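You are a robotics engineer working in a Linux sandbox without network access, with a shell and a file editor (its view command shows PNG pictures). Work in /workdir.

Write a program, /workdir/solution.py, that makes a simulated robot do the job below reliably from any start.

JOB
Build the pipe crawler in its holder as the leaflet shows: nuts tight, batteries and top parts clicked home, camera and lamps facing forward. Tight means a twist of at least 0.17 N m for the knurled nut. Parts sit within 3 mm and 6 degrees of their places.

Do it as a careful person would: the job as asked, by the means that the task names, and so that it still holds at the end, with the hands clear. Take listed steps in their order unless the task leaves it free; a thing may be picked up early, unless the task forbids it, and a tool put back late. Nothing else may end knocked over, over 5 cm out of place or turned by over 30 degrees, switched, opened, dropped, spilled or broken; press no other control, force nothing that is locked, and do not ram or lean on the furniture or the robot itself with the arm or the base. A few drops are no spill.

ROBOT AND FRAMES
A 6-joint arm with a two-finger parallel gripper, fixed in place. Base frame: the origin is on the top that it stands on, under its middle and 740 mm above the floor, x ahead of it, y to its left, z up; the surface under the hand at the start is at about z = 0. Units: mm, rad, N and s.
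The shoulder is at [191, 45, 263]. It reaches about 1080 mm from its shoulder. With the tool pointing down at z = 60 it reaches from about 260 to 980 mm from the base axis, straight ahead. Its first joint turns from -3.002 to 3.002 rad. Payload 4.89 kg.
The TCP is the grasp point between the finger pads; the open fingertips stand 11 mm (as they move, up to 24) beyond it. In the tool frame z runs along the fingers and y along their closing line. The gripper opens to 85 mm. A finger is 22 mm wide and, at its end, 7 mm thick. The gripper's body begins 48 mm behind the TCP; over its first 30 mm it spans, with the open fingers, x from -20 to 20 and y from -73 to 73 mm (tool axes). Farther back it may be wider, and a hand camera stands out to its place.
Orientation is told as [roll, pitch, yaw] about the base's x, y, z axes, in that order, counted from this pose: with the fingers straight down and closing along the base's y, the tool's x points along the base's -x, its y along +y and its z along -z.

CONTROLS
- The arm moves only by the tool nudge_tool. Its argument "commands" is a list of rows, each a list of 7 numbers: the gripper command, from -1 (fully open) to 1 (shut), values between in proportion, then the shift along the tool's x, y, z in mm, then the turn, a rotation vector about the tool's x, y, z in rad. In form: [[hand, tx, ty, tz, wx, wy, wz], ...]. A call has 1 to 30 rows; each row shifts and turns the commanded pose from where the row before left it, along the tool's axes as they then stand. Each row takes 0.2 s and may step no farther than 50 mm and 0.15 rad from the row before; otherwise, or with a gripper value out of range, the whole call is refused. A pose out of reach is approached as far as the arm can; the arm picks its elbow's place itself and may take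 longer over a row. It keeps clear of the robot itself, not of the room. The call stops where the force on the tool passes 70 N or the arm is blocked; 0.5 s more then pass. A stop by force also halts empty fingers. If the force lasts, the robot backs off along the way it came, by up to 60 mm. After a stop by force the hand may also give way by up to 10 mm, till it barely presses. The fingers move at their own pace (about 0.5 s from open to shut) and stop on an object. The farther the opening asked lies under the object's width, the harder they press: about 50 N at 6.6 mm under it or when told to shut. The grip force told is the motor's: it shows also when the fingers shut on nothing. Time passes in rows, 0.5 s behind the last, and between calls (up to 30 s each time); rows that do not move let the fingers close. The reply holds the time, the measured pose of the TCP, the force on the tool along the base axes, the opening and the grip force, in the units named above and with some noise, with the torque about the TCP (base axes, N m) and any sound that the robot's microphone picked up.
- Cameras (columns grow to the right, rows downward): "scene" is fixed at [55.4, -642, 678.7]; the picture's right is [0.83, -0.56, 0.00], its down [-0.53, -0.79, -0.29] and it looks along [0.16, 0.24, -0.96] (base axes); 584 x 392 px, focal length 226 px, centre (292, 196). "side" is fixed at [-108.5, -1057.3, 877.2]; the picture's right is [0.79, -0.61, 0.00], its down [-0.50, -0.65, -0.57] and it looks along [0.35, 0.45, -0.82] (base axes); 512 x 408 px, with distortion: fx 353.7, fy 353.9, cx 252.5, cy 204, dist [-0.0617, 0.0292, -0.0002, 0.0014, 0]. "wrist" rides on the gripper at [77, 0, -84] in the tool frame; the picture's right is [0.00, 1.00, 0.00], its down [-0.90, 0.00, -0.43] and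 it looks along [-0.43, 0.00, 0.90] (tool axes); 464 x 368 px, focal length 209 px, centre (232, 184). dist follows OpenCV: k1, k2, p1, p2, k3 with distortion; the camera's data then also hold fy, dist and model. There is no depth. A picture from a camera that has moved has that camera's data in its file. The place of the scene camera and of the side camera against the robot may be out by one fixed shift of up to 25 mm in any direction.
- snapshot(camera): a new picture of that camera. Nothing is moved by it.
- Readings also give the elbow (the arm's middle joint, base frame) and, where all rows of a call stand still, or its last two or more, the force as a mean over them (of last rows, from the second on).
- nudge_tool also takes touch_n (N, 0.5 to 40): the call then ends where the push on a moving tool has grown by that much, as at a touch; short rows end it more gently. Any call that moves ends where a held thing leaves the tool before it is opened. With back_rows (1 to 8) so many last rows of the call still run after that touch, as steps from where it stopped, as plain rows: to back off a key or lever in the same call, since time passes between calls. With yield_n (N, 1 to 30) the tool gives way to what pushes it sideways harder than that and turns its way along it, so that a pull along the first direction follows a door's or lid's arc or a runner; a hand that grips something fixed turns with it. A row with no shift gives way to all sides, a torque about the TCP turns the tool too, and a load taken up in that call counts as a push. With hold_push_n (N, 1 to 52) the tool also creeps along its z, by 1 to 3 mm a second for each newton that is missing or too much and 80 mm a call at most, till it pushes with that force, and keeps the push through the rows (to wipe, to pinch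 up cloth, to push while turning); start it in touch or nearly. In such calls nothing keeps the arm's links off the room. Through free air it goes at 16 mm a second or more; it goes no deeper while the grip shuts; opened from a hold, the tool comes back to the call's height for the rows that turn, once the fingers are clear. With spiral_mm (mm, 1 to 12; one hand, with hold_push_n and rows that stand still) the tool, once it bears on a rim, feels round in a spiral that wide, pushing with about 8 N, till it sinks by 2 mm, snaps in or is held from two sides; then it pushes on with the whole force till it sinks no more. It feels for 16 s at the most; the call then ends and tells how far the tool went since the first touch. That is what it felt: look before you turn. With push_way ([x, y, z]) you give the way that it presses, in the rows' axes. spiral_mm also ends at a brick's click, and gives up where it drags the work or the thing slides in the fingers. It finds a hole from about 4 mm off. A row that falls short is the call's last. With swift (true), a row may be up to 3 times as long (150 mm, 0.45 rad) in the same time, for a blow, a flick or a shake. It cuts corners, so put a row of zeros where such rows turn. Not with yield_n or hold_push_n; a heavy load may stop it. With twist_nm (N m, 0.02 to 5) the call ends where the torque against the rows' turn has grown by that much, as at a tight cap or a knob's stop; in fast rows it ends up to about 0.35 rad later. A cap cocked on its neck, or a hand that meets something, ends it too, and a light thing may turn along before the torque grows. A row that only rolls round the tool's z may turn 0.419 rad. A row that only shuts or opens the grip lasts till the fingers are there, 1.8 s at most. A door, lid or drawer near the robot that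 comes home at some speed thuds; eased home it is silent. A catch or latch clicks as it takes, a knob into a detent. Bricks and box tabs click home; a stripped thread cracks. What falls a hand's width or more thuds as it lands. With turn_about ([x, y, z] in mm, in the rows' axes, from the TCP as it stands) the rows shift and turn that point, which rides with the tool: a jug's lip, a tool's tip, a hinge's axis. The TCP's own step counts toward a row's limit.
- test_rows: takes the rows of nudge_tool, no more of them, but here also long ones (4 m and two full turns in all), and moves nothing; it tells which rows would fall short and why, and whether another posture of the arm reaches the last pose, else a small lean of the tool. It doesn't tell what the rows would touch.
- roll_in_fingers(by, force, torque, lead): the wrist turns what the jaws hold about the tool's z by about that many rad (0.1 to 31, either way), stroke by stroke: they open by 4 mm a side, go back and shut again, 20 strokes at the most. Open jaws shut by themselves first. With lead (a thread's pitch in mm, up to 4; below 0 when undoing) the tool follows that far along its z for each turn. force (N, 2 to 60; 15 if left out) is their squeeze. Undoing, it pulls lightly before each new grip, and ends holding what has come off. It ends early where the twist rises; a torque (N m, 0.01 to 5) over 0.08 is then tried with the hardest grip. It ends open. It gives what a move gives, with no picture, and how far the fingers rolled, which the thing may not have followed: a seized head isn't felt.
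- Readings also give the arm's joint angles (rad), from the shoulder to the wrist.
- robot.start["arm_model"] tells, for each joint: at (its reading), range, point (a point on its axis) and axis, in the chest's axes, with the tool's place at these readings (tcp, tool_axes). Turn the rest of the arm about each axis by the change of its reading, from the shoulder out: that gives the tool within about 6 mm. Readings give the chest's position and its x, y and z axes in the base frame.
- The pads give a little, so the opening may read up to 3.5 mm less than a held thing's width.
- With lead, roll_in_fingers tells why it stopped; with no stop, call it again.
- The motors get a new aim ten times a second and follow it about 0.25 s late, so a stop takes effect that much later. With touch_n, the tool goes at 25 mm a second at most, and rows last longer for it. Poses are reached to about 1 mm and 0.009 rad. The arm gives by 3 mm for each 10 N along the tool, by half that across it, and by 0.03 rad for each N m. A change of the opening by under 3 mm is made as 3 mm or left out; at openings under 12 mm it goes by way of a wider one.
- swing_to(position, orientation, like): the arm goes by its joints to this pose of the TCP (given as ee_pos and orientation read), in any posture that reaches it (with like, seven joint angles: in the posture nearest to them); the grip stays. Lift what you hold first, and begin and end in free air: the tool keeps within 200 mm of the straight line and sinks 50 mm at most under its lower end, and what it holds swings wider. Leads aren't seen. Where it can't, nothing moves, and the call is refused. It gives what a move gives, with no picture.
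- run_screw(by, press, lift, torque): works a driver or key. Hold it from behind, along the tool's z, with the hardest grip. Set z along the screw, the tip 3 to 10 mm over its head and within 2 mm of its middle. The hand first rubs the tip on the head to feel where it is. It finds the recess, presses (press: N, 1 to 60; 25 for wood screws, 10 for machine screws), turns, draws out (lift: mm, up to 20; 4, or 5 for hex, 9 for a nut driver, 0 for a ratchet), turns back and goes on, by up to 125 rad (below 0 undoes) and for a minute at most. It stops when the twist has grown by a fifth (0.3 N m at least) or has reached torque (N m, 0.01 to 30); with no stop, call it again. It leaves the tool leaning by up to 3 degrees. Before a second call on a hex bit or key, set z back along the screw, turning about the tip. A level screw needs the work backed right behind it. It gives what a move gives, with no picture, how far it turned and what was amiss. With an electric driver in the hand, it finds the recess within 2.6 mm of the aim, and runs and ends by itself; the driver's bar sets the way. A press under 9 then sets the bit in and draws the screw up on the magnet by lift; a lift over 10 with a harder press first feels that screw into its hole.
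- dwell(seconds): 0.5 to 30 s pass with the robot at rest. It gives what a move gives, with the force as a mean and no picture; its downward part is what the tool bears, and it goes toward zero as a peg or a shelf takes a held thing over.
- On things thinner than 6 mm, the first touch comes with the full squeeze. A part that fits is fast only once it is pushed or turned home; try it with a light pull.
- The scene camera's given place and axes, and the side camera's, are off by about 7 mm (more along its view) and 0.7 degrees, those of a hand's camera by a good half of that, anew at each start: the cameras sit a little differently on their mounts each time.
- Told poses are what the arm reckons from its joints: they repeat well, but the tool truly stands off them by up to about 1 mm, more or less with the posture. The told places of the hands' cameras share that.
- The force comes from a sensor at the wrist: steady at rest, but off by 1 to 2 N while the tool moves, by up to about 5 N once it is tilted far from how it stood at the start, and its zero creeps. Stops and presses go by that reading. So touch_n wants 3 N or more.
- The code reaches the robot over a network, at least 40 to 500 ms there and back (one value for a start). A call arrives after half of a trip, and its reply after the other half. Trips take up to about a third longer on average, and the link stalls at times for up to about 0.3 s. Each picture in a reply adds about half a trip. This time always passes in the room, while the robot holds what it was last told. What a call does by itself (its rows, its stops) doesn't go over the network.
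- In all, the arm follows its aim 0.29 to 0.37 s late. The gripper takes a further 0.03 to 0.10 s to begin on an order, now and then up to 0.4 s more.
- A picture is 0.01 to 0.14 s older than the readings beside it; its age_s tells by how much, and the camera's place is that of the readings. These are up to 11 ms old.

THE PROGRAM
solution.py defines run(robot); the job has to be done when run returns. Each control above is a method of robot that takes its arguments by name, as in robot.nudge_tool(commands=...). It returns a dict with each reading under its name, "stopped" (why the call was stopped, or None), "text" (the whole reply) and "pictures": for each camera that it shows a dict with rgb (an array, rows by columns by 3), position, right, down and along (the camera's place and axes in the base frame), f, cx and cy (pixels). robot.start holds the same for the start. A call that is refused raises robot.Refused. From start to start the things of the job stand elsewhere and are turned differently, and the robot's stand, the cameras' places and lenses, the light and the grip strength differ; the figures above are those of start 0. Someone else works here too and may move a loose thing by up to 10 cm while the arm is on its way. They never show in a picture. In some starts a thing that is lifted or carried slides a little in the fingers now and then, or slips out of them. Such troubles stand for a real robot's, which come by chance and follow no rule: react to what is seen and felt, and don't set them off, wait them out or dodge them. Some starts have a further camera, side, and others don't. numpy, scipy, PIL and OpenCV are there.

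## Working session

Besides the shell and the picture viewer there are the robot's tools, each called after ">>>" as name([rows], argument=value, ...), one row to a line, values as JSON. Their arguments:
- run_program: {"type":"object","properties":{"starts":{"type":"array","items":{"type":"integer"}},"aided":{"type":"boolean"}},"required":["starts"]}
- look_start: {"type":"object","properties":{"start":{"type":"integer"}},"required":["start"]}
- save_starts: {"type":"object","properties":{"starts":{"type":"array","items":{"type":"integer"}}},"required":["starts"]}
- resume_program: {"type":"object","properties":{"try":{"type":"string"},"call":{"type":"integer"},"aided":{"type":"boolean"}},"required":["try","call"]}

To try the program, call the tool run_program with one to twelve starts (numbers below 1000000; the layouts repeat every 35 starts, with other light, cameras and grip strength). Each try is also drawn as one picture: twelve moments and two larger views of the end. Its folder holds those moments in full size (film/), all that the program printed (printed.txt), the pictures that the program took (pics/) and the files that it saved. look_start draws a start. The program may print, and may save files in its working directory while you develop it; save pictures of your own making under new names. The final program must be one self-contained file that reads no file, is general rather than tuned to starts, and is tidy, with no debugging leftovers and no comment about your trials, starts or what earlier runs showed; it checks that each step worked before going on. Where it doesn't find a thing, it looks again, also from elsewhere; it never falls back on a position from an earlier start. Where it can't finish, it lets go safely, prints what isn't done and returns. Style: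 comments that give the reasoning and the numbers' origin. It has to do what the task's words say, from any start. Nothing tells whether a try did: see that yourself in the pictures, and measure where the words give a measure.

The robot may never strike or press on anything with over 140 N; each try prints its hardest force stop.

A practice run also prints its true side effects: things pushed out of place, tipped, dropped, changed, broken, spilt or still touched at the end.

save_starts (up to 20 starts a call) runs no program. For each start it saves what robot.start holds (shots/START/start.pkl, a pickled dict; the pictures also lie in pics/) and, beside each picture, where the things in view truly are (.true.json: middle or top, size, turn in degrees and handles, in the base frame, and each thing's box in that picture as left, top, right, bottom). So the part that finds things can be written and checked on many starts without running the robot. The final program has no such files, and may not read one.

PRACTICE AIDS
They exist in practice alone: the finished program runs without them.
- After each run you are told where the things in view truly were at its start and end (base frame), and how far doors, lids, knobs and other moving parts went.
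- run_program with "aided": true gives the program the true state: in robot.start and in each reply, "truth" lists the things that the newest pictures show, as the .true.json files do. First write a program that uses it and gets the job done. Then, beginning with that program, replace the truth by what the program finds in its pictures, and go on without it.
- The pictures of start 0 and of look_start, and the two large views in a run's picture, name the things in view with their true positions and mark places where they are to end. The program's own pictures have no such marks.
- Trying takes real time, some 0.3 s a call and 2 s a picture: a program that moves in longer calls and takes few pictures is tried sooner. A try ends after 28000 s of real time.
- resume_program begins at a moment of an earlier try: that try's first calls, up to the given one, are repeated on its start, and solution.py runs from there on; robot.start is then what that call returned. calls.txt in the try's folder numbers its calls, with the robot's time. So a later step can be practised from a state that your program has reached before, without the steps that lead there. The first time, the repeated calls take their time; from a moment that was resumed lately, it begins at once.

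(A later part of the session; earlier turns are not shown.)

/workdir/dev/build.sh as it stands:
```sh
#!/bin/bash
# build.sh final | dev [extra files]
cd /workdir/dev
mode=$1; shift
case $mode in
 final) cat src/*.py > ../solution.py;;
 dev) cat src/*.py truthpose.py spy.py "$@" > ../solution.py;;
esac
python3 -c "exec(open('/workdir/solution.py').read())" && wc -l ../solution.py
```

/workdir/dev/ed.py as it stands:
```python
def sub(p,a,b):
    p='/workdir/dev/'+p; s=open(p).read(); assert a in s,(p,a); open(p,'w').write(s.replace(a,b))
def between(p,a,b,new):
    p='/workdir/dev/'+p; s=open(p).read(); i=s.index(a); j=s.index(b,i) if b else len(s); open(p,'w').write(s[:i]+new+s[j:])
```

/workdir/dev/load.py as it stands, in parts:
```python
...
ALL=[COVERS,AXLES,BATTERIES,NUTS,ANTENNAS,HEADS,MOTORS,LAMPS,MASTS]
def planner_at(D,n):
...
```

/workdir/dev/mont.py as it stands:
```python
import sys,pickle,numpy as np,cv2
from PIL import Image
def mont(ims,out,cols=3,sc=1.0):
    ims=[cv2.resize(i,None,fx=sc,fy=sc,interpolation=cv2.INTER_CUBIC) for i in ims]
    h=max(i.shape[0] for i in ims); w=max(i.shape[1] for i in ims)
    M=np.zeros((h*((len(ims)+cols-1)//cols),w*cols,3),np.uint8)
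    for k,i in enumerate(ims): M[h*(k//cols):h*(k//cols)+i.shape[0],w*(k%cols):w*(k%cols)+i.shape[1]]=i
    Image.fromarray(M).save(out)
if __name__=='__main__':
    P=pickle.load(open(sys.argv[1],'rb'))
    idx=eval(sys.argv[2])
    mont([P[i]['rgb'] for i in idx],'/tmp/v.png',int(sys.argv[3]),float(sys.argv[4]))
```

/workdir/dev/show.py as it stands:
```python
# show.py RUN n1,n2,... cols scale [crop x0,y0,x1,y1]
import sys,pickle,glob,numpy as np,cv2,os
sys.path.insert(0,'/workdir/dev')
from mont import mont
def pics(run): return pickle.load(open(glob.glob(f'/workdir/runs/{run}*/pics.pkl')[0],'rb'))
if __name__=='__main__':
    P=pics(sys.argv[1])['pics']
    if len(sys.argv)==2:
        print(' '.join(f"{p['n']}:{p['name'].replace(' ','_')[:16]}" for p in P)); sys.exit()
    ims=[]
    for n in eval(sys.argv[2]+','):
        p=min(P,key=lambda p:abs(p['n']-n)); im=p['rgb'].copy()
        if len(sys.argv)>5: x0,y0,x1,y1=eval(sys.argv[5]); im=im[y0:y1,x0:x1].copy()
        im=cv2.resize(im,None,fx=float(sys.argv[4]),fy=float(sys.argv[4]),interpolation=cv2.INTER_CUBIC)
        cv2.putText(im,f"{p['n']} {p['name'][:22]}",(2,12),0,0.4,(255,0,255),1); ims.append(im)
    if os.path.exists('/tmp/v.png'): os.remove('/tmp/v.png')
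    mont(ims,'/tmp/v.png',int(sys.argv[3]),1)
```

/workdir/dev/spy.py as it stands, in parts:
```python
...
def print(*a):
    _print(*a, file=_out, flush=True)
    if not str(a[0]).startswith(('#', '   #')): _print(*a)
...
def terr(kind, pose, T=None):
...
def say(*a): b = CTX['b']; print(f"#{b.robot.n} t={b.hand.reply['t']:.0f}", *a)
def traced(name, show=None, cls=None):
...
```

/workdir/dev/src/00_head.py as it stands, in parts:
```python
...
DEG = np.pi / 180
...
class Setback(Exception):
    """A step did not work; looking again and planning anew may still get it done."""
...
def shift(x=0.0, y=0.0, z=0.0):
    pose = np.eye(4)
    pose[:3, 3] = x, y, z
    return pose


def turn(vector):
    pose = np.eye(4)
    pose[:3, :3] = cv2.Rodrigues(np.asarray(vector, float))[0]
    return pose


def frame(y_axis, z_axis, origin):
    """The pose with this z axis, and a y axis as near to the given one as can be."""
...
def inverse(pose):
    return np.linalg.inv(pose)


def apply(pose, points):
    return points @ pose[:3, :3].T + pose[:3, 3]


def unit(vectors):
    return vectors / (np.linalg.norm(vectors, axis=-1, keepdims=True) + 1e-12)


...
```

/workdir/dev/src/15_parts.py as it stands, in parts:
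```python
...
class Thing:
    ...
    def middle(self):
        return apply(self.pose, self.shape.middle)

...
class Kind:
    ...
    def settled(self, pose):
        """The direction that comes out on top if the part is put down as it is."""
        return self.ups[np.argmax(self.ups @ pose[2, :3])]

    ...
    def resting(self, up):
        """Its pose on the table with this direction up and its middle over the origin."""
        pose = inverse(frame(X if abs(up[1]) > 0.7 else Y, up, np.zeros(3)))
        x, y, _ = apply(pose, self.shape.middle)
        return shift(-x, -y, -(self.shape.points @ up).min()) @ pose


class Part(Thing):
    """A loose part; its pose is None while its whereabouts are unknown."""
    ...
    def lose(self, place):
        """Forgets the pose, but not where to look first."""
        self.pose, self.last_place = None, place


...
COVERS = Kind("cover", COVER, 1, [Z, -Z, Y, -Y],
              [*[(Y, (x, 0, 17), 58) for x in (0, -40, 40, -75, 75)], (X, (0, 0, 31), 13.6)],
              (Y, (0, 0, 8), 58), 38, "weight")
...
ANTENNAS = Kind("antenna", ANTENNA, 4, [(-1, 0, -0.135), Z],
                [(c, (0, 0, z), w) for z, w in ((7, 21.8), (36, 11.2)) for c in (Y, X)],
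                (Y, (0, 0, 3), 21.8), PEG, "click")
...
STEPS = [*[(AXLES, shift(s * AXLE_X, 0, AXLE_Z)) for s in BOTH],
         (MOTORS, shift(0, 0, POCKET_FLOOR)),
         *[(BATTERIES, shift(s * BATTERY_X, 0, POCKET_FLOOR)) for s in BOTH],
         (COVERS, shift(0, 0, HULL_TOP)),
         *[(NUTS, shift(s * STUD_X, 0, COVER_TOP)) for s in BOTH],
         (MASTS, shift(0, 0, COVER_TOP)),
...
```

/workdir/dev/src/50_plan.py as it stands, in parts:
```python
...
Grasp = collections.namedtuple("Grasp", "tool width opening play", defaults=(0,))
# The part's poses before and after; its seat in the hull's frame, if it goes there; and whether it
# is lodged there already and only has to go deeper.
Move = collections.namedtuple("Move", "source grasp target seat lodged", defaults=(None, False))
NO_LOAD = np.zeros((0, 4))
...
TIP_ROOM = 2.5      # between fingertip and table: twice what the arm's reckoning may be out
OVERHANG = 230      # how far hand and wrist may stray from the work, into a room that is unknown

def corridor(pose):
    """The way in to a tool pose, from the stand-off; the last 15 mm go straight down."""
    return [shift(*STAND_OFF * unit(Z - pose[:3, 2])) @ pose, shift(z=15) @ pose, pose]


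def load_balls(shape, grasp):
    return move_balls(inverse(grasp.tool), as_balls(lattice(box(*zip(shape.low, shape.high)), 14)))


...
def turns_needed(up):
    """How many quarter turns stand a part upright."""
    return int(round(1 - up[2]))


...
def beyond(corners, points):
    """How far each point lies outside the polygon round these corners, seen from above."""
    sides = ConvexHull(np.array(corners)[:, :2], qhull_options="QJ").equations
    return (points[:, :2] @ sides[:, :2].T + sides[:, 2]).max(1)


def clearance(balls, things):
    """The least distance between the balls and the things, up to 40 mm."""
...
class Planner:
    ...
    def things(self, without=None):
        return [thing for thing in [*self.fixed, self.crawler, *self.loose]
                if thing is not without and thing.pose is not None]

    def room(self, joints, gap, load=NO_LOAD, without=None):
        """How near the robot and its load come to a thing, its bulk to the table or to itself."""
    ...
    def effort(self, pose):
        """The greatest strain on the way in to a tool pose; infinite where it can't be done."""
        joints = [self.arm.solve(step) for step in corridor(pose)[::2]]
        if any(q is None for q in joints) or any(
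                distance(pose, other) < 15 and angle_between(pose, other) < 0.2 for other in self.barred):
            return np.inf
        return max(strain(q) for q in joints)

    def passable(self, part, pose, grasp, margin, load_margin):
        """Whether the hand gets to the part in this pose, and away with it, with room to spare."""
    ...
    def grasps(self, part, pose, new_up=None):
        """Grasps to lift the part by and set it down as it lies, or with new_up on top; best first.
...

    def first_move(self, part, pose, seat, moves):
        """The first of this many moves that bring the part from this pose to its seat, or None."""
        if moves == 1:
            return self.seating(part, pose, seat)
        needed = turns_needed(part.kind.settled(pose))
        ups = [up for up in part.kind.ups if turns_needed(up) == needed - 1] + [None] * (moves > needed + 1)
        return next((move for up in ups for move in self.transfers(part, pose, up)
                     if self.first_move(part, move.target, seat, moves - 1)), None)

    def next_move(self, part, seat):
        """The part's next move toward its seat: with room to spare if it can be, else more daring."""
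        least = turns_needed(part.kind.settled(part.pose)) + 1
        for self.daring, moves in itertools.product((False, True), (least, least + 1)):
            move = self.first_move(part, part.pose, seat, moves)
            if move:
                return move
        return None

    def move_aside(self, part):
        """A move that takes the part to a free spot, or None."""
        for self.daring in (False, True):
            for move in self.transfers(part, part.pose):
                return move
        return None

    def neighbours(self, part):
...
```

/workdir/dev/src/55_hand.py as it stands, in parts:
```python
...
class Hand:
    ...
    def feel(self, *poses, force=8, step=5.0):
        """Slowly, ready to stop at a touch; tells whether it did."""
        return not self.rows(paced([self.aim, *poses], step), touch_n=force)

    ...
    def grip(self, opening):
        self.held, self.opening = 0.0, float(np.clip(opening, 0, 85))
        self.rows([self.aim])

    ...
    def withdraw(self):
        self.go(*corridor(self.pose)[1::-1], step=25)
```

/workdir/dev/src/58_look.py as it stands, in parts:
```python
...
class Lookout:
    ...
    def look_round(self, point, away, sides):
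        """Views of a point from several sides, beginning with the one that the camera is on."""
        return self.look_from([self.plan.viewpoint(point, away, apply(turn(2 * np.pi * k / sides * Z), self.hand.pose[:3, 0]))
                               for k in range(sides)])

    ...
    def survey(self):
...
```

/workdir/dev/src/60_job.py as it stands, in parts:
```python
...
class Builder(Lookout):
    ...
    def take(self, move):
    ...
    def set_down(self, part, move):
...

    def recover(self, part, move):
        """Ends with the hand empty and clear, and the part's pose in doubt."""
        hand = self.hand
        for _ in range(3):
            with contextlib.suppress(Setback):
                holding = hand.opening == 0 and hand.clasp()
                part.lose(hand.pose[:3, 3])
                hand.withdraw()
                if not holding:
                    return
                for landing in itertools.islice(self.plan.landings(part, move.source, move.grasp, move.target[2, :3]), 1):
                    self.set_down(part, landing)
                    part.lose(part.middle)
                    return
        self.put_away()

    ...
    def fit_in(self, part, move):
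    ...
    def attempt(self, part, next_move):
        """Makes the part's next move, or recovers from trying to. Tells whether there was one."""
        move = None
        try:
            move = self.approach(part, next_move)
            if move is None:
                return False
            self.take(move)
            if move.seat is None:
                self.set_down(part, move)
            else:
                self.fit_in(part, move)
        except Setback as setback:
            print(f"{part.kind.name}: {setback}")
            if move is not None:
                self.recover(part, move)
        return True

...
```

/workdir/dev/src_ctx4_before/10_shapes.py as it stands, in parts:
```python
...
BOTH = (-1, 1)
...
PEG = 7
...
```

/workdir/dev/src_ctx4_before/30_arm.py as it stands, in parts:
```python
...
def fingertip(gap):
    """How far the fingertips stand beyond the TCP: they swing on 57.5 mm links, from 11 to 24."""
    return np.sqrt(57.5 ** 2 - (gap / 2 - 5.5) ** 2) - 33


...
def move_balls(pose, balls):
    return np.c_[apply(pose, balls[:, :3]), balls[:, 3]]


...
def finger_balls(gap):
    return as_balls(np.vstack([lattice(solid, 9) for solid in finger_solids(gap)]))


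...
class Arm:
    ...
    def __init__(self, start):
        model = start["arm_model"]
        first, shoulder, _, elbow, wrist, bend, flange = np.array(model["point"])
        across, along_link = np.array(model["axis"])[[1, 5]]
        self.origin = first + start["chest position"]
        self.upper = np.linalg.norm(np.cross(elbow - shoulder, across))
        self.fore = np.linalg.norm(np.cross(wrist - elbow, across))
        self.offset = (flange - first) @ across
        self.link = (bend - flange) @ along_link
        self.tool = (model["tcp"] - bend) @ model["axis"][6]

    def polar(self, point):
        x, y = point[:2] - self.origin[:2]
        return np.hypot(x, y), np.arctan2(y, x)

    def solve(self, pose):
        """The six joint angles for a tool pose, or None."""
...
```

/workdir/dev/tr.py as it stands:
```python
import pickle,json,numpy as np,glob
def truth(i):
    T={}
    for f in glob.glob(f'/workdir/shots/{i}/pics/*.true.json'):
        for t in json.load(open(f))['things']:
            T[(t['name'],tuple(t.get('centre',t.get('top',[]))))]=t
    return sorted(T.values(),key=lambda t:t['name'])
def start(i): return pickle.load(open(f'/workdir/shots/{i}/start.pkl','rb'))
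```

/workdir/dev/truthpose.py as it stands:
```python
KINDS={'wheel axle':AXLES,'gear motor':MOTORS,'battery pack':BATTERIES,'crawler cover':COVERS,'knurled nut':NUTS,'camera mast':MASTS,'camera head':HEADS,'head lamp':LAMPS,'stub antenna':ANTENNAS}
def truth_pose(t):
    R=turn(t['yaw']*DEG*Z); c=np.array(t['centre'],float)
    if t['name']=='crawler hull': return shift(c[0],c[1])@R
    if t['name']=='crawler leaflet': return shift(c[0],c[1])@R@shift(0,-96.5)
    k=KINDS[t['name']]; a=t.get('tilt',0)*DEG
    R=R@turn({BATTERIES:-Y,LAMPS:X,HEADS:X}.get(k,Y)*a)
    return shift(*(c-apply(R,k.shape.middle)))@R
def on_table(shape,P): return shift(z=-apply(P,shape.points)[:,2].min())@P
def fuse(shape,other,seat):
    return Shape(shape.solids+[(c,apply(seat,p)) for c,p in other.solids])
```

```bash
cd /workdir/dev; rm -rf src_ctx5_before; cp -r src src_ctx5_before; cat ed.py; ./py <<'EOF'
from ed import *
p='src/50_plan.py'
sub(p,'''# The part's poses before and after; its seat in the hull's frame, if it goes there; and whether it
# is lodged there already and only has to go deeper.
Move = collections.namedtuple("Move", "source grasp target seat lodged", defaults=(None, False))''',
'''# The part's poses before and after; its seat in the hull's frame, if it goes there; whether it is
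# lodged there already and only has to go deeper; and whether it is raked along instead of lifted.
Move = collections.namedtuple("Move", "source grasp target seat lodged raked", defaults=(None, False, False))''')
sub(p,'''OVERHANG = 230 ''','''RAKE_GAP = 13       # between the fingers when they rake: narrower than any part
RAKE_STROKE = 90    # from the arm's farthest reach to where the hand can lean sideways, too
OVERHANG = 230 ''')
sub(p,'''    def first_move(self, part, pose, seat, moves):''','''    def rakings(self, part):
        """Moves that draw a part along the table with the fingertips behind it; toward the robot first."""
        fingers, pose = finger_balls(RAKE_GAP), part.pose
        inward = unit((self.arm.origin - part.middle) * (1, 1, 0))
        for yaw, lean, side in itertools.product(sorted(range(-160, 181, 20), key=abs), (0, 30, 45, 60), BOTH):
            way = apply(turn(yaw * DEG * Z), inward)
            tool = turn(lean * DEG * np.cross(Z, way)) @ frame(side * np.cross(Z, way), -Z, np.zeros(3))
            tool = shift(*part.middle[:2], TIP_ROOM - apply(tool, fingers[:, :3])[:, 2].min()) @ tool
            while clearance(move_balls(tool, fingers), [part]) < 4:
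                tool = shift(*-2 * way) @ tool
            grasp = Grasp(inverse(pose) @ tool, RAKE_GAP, RAKE_GAP)
            lane = [shift(*stroke * way) @ pose for stroke in np.linspace(0, RAKE_STROKE, 4)]
            spare = min(10, clearance(move_balls(tool, load_balls(part.shape, grasp)), self.things(part)) - 1)
            if (self.effort(tool) < np.inf and beyond(self.on_table, lane[-1][None, :3, 3]) < 0
                    and all(self.passable(part, place, grasp, 6, spare) for place in lane)):
                yield Move(pose, grasp, lane[-1], raked=True)

    def first_move(self, part, pose, seat, moves):''')
between(p,'''    def next_move(self, part, seat):''','''    def move_aside(self, part):''','''    def next_move(self, part, seat):
        """The part's next move toward its seat: with room to spare, after raking if need be; else daring."""
        def from_pose(pose):
            least = turns_needed(part.kind.settled(pose)) + 1
            return self.first_move(part, pose, seat, least) or self.first_move(part, pose, seat, least + 1)

        self.daring = False
        move = from_pose(part.pose)
        if move is None and apply(part.pose, part.shape.points)[:, 2].min() < 2:
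            move = next((move for move in itertools.islice(self.rakings(part), 8) if from_pose(move.target)), None)
        if move is None:
            self.daring = True
            move = from_pose(part.pose)
        return move

''')
p='src/60_job.py'
sub(p,'''    def recover(self, part, move):''','''    def rake(self, part, move):
        hand, (top, low, start) = self.hand, corridor(move.source @ move.grasp.tool)
        hand.grip(move.grasp.opening)
        self.plan.barred.append(start)      # no second go, should the part be left behind
        if hand.feel(top, low, start) or hand.feel(move.target @ move.grasp.tool):
            raise Setback("something is in the way")
        hand.withdraw()
        part.pose = move.target

    def recover(self, part, move):''')
sub(p,'''            self.take(move)
            if move.seat is None:
                self.set_down(part, move)
            else:
                self.fit_in(part, move)
''','''            if move.raked:
                self.rake(part, move)
            else:
                self.take(move)
                (self.set_down if move.seat is None else self.fit_in)(part, move)
''')
EOF
cat > treach.py <<'EOF'
from load import *
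D=pics('014_start112'); P,p=planner_at(D,314); P.loose=[]
for kind in [k for k in ALL if k.name.split()[-1] in sys.argv[1:]]:
    print(kind.name); t0=time.time()
    for r in (930,960,1000,1025,1040,1055):
        row=''
        for yaw in range(0,360,15):
            part=Part(kind,shift(60)@turn(-.71*Z)@shift(r)@turn(yaw*DEG*Z)@kind.resting(kind.ups[0])); P.loose=[part]; P.on_table=P.on_table[:22]+[part.middle]; c='-'
            for P.daring in (False,True):
                g=next(P.grasps(part,part.pose),None)
                if g: c=str(round(g.play/20/(11*DEG))) if P.daring else ('e' if abs(g.tool[2,1])>.9 else '.'); break
                if not P.daring and next(P.rakings(part),None): c='R'; break
            row+=c
        print(r,row,flush=True)
    print(time.time()-t0)
EOF
(./py antenna cover mast < treach.py > /tmp/a.txt &  ./py lamp head nut pack motor axle < treach.py > /tmp/b.txt; wait); cat /tmp/a.txt /tmp/b.txt
```

```text
def sub(p,a,b):
    p='/workdir/dev/'+p; s=open(p).read(); assert a in s,(p,a); open(p,'w').write(s.replace(a,b))
def between(p,a,b,new):
    p='/workdir/dev/'+p; s=open(p).read(); i=s.index(a); j=s.index(b,i) if b else len(s); open(p,'w').write(s[:i]+new+s[j:])
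cover
930 ......R...........R.....
960 .....RRR.........RRR....
1000 ....2--2........2--2....
1025 ...1----1......1----1...
1040 ...2----2......2----2...
1055 ...2----2......2----2...
147.28479051589966
antenna
930 ......R...........R.....
960 .....RRR.........RRR....
1000 ...RRRRR1.......RRRRR...
1025 ...13--321.....133-32...
1040 ...23---32.....23---31..
1055 ..023----21...12----32..
49.18689227104187
camera mast
930 ......e...........e.....
960 .....eee.........eee....
1000 ....eeeee.......eeeeR...
1025 ...1eeeeee.....eeeee1...
1040 ...22eeeee.....1eeee11..
1055 ...231eee11...12eeee22..
22.890323400497437
wheel axle
930 ........................
960 ........................
1000 ........................
1025 ................12321...
1040 1...........1..113-31...
1055 1.01.....1.11.0123-321.1
84.16630148887634
battery pack
930 .....eee.........eee....
960 ....eeeee.......eeeee...
1000 ...eeeeee......eeeeee...
1025 ...1eeeee1.....1eeeee1..
1040 ...1eeeee1.....2eeeee2..
1055 ..121eee1211..121eee121.
22.252301454544067
knurled nut
930 ........................
960 ........................
1000 ........................
1025 ........................
1040 ........................
1055 ........................
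19.015212297439575
camera head
930 .....eee.........eee....
960 ....eeeee.......eeeee...
1000 ...eeeeee......eeeeee...
1025 ...1eeeee1.....1eeeee1..
1040 ...2eeeee2.....2eeeee11.
1055 ..1211ee131...121eee1231
40.6049644947052
gear motor
930 ........................
960 ........................
1000 ........................
1025 ...1.....1.....1.....1..
1040 ...1.....1.....1.....1..
1055 ..121...121...121...121.
22.423718690872192
head lamp
930 .....eee.........eee....
960 ....eeeee.......eeeee...
1000 ...eeeeee......eeeeee...
1025 ...1eeeee1.....1eeeee1..
1040 ...2eeeee2.....2eeeee1..
1055 ..1211ee131...121eee1211
24.897281646728516
```

```bash
cd /workdir/dev; grep -n "rak" src/*.py | head -20; ./py <<'EOF'
from load import *
D=pics('014_start112'); P,p=planner_at(D,314); P.loose=[]
fingers=finger_balls(13)
for yaw in (-40,-20,0,20,40):
  row=[]
  for lean in (0,30,40,45,50,55,60,70):
    out=apply(turn(-.71*Z),X); way=apply(turn(yaw*DEG*Z),-out); best=0
    for side in BOTH:
      for r in range(880,1100,2):
        tool = turn(lean * DEG * np.cross(Z, way)) @ frame(side * np.cross(Z, way), -Z, np.zeros(3))
        tool = shift(*(np.array([60,0,0])+r*out)[:2], TIP_ROOM - apply(tool, fingers[:, :3])[:, 2].min()) @ tool
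        if P.effort(tool)<np.inf: best=max(best,r)
    row.append(best)
  print(yaw,row)
kind=ANTENNAS
part=Part(kind,shift(60)@turn(-.71*Z)@shift(1025)@turn(90*DEG*Z)@kind.resting(kind.ups[0]))
inward = unit((P.arm.origin - part.middle) * (1, 1, 0))
for lean in (30,45,60):
    way=inward; side=1
    tool = turn(lean * DEG * np.cross(Z, way)) @ frame(side * np.cross(Z, way), -Z, np.zeros(3))
    tool = shift(*part.middle[:2], TIP_ROOM - apply(tool, fingers[:, :3])[:, 2].min()) @ tool
    while clearance(move_balls(tool, fingers), [part]) < 4: tool = shift(*-2 * way) @ tool
    print(lean,P.arm.polar(tool[:3,3]),tool[2,3],tool[:3,2])
EOF
```

```text
src/50_plan.py:6:# lodged there already and only has to go deeper; and whether it is raked along instead of lifted.
src/50_plan.py:7:Move = collections.namedtuple("Move", "source grasp target seat lodged raked", defaults=(None, False, False))
src/50_plan.py:11:RAKE_GAP = 13       # between the fingers when they rake: narrower than any part
src/50_plan.py:209:    def rakings(self, part):
src/50_plan.py:224:                yield Move(pose, grasp, lane[-1], raked=True)
src/50_plan.py:236:        """The part's next move toward its seat: with room to spare, after raking if need be; else daring."""
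src/50_plan.py:244:            move = next((move for move in itertools.islice(self.rakings(part), 8) if from_pose(move.target)), None)
src/60_job.py:78:    def rake(self, part, move):
src/60_job.py:211:            if move.raked:
src/60_job.py:212:                self.rake(part, move)
-40 [920, 1002, 1016, 1018, 1020, 1018, 1012, 992]
-20 [920, 1022, 1040, 1046, 1048, 1048, 1046, 1032]
0 [920, 1030, 1050, 1056, 1060, 1062, 1060, 1048]
20 [920, 1024, 1044, 1050, 1054, 1054, 1052, 1038]
40 [920, 1008, 1024, 1028, 1032, 1032, 1028, 1010]
30 (np.float64(1053.1516806644554), np.float64(-0.7098728317408878)) 29.210091167489566 [ 0.38 -0.33 -0.87]
45 (np.float64(1065.1516806644559), np.float64(-0.7098728317408877)) 27.59614151246604 [ 0.54 -0.46 -0.71]
60 (np.float64(1085.1516806644563), np.float64(-0.7098728317408876)) 24.271931286702742 [ 0.66 -0.56 -0.5 ]
```

```bash
cd /workdir/dev; ./py <<'EOF'
from ed import *
p='src/50_plan.py'
sub(p,'''RAKE_GAP = 13       # between the fingers when they rake: narrower than any part
''','')
between(p,'''    def rakings(self, part):''','''    def first_move(self, part, pose, seat, moves):''','''    def rakings(self, part):
        """Moves that draw a part along the table, toward the robot first.

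        The shut fingertips go down behind it, or only behind its top: the cover's peg is 7 mm high.
        """
        fingers, pose = finger_balls(0), part.pose
        inward, top = unit((self.arm.origin - part.middle) * (1, 1, 0)), apply(pose, part.shape.points)[:, 2].max()
        for yaw, level, lean, side in itertools.product(
                sorted(range(-160, 181, 20), key=abs), (TIP_ROOM, top + TIP_ROOM - PEG), (0, 30, 45), BOTH):
            way = apply(turn(yaw * DEG * Z), inward)
            tool = turn(lean * DEG * np.cross(Z, way)) @ frame(side * np.cross(Z, way), -Z, np.zeros(3))
            tool = shift(*part.middle[:2], level - apply(tool, fingers[:, :3])[:, 2].min()) @ tool
            while clearance(move_balls(tool, fingers), [part]) < TIP_ROOM - 0.1:
                tool = shift(*-way) @ tool
            tool, lane = shift(*-2 * way) @ tool, [shift(*RAKE_STROKE * k / 3 * way) for k in range(4)]
            grasp = Grasp(inverse(pose) @ tool, 0, 0)
            spare = min(10, clearance(move_balls(tool, load_balls(part.shape, grasp)), self.things(part)) - 1)
            if (self.effort(tool) < np.inf and beyond(self.on_table, apply(lane[-1], part.middle[None])) < 0
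                    and clearance(move_balls(shift(*10 * way) @ tool, fingers), [part]) < 0
                    and all(self.passable(part, step @ pose, grasp, 6, spare) for step in lane)):
                yield Move(pose, grasp, lane[-1] @ pose, raked=True)

''')
p='src/60_job.py'
sub(p,'''        hand.withdraw()
        part.pose = move.target

    def recover''','''        hand.withdraw()
        part.lose(hand.pose[:3, 3])         # it may have turned, or slid off to one side

    def recover''')
EOF
(./py antenna < treach.py > /tmp/a.txt &  ./py cover < treach.py > /tmp/b.txt; wait); cat /tmp/a.txt /tmp/b.txt
```

```text
antenna
930 ......R...........R.....
960 .....RRR.........RRR....
1000 ...RRRRRR.......RRRRR...
1025 ...13--321.....133-32...
1040 ...23---32.....23---31..
1055 ..023----21...12----32..
50.976243019104004
cover
930 ......R...........R.....
960 .....RRR.........RRR....
1000 ....RRRR........RRRR....
1025 ...1----1......1----1...
1040 ...2----2......2----2...
1055 ...2----2......2----2...
131.98470902442932
```

```bash
cd /workdir/dev; ./py <<'EOF'
from load import *
D=pics('014_start112'); P,p=planner_at(D,314); P.loose=[]
fingers=finger_balls(0)
for kind,yaw in ((ANTENNAS,90),(COVERS,90)):
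  part=Part(kind,shift(60)@turn(-.71*Z)@shift(1025)@turn(yaw*DEG*Z)@kind.resting(kind.ups[0])); pose=part.pose; P.loose=[part]; P.on_table=P.on_table[:22]+[part.middle]
  way = unit((P.arm.origin - part.middle) * (1, 1, 0)); top=apply(pose, part.shape.points)[:, 2].max()
  for level in (2.5,top-4.5):
   for lean in (30,45):
    side=-1
    for side in BOTH:
        tool = turn(lean * DEG * np.cross(Z, way)) @ frame(side * np.cross(Z, way), -Z, np.zeros(3))
        tool = shift(*part.middle[:2], level - apply(tool, fingers[:, :3])[:, 2].min()) @ tool
        while clearance(move_balls(tool, fingers), [part]) < 2.4: tool = shift(*-way) @ tool
        tool=shift(*-2*way)@tool; g=Grasp(inverse(pose)@tool,0,0)
        print(kind.name,level,lean,side,round(P.arm.polar(tool[:3,3])[0]),tool[2,3].round(),P.effort(tool),clearance(move_balls(shift(*10 * way) @ tool, fingers), [part]),[P.arm.solve(t) is not None and round(P.room(P.arm.solve(t),0,without=part)) for t in corridor(tool)])
EOF
```

```text
antenna 2.5 30 -1 1043 29.0 inf -0.3134548747222503 [40, False, False]
antenna 2.5 30 1 1043 29.0 inf -0.3134548747222503 [False, False, False]
antenna 2.5 45 -1 1065 27.0 inf 1.9078657506601608 [40, False, False]
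antenna 2.5 45 1 1065 27.0 inf 1.9078657506601608 [False, False, False]
antenna 18.77882946793 30 -1 1027 45.0 1.0556305296824129 4.121832498917673 [40, 40, 40]
antenna 18.77882946793 30 1 1027 45.0 inf 4.121832498917673 [False, False, False]
antenna 18.77882946793 45 -1 1027 44.0 0.0 3.2077008476079705 [40, 37, 22]
antenna 18.77882946793 45 1 1027 44.0 inf 3.2077008476079705 [False, False, False]
cover 2.5 30 -1 1072 29.0 inf -0.8089938049004104 [False, False, False]
cover 2.5 30 1 1072 29.0 inf -0.8089938049004104 [False, False, False]
cover 2.5 45 -1 1089 27.0 inf 0.4164810587847114 [40, False, False]
cover 2.5 45 1 1089 27.0 inf 0.4164810587847114 [False, False, False]
cover 30.3000000000348 30 -1 1038 57.0 inf -1.2081036350698469 [40, False, False]
cover 30.3000000000348 30 1 1038 57.0 inf -1.2081036350698469 [False, False, False]
cover 30.3000000000348 45 -1 1033 55.0 0.0 0.5586238894243252 [40, 40, 33]
cover 30.3000000000348 45 1 1033 55.0 inf 0.5586238894243252 [False, False, False]
```

```bash
cd /workdir/dev; ./py <<'EOF'
from ed import *
p='src/50_plan.py'
between(p,'''    def rakings(self, part):''','''    def first_move(self, part, pose, seat, moves):''','''    def rakings(self, part):
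        """Moves that draw a part along the table, toward the robot first.

        The shut fingertips go down behind it, or only behind its top: the cover's peg is 7 mm high.
        """
        fingers, pose = finger_balls(0), part.pose
        inward, top = unit((self.arm.origin - part.middle) * (1, 1, 0)), apply(pose, part.shape.points)[:, 2].max()
        for yaw, aside, level, lean in itertools.product(sorted(range(-160, 181, 20), key=abs), (0, -0.65, 0.65),
                                                         (TIP_ROOM, top + TIP_ROOM - PEG), (0, 30, 45)):
            way = apply(turn(yaw * DEG * Z), inward)
            across = np.cross(way, Z)
            tool = (shift(*part.middle[:2], level) @ shift(*aside * part.shape.radius * across)
                    @ turn(-lean * DEG * across) @ frame(across, -Z, np.zeros(3)) @ shift(11, 0, -fingertip(0)))
            if clearance(move_balls(tool, fingers), [part]) > 0 or self.effort(tool) == np.inf:
                continue
            while clearance(move_balls(shift(*2 * way) @ tool, fingers), [part]) < TIP_ROOM - 0.1:
                tool = shift(*-way) @ tool
            grasp = Grasp(inverse(pose) @ tool, 0, 0)
            lane = [shift(*RAKE_STROKE * k / 3 * way) @ pose for k in range(4)]
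            spare = min(10, clearance(move_balls(tool, load_balls(part.shape, grasp)), self.things(part)) - 1)
            if (self.effort(tool) < np.inf and beyond(self.on_table, lane[-1][None, :3, 3]) < 0
                    and all(self.passable(part, place, grasp, 6, spare) for place in lane)):
                yield Move(pose, grasp, lane[-1], raked=True)

''')
EOF
./py <<'EOF'
from load import *
way=-X; across=np.cross(way,Z)
for lean in (0,30,45):
    tool=turn(-lean * DEG * across) @ frame(across, -Z, np.zeros(3)) @ shift(11, 0, -fingertip(0))
    print(tool[:3], apply(tool,finger_balls(0)[:,:3])[:,2].min())
EOF
(./py antenna < treach.py > /tmp/a.txt &  ./py cover < treach.py > /tmp/b.txt; wait); cat /tmp/a.txt /tmp/b.txt
```

```text
[[ -1.     0.     0.   -11.  ]
 [  0.     1.     0.     0.  ]
 [  0.     0.    -1.    24.24]] 0.0
[[ -0.87   0.     0.5  -21.64]
 [  0.     1.     0.     0.  ]
 [ -0.5    0.    -0.87  15.49]] -10.999999999977994
[[ -0.71   0.     0.71 -24.92]
 [  0.     1.     0.     0.  ]
 [ -0.71   0.    -0.71   9.36]] -15.556349186072929
antenna
930 ......R...........R.....
960 .....RRR.........RRR....
1000 ...RRRRRR.......RRRRR...
1025 ...RR--32R.....RR3-RR...
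1040 ...23---3R.....RR---31..
1055 ..023----2R...RRR---32..
23.691625595092773
cover
930 ......R...........R.....
960 .....RRR.........RRR....
1000 ....RRRR........RRRR....
1025 ...RRR-RR......RRR-RR...
1040 ...RR---R......RR---R...
1055 ...R----2......R----2...
45.03496313095093
```

```bash
cd /workdir/dev; ./py <<'EOF'
from ed import *
p='src/50_plan.py'
sub(p,"@ shift(11, 0, -fingertip(0)))","@ shift(-11, 0, -fingertip(0)))")
from load import *
print(start(0)['arm_model']['range'])
EOF
(./py antenna < treach.py > /tmp/a.txt &  ./py cover < treach.py > /tmp/b.txt; wait); cat /tmp/a.txt /tmp/b.txt
```

```text
[[-2.96706, 2.96706], [-1.65806, 1.95477], [0.0, 0.0], [0.03491, 2.86234], [-1.15192, 4.76475], [-2.96706, 2.96706], [-3.05433, 3.05433]]
antenna
930 ......R...........R.....
960 .....RRR.........RRR....
1000 ...RRRRRR.......RRRRR...
1025 ...RRRR321.....RRRRRR...
1040 ...RRR--32.....23RRRRR..
1055 ..023----21...12----RR..
14.404901504516602
cover
930 ......R...........R.....
960 .....RRR.........RRR....
1000 ....RRRR........RRRR....
1025 ...RRRRRR......RRRRRR...
1040 ...RRRRRR......RRRRRR...
1055 ...2----2......2----2...
28.505273818969727
```

```bash
cd /workdir/dev; cat surveyonly.py; cat > faronly.py <<'EOF'

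def _far(self):
    self.survey()
    for part in list(self.plan.loose):
        if part.pose is None: continue
        seat = next(s for k, s in STEPS if k is part.kind)
        if self.arm.polar(part.middle)[0] < 950: continue
        say('FAR', part.kind.name, round(self.arm.polar(part.middle)[0]))
        for _ in range(5):
            def nm():
                m = self.plan.next_move(part, seat)
                if m: say('plan', 'raked' * m.raked, 'closing', m.grasp.tool[:3, 1].round(2), 'lean %.0f' % (np.arccos(-(m.source @ m.grasp.tool)[2, 2]) / DEG), 'w', m.grasp.width, m.grasp.opening)
                return m
            if not self.attempt(part, nm): say('NO MOVE'); break
            if part.pose is not None and self.arm.polar(part.middle)[0] < 830:
                self.look_round(part.middle, 130, 1); say('result', terr(part.kind, part.pose)); break
Builder.build = _far
traced('rake', lambda *a: ())
EOF
./build.sh dev faronly.py; rm -f log.txt ../log.txt
```

```text
Builder.build = lambda self: self.survey()
1887 ../solution.py
```

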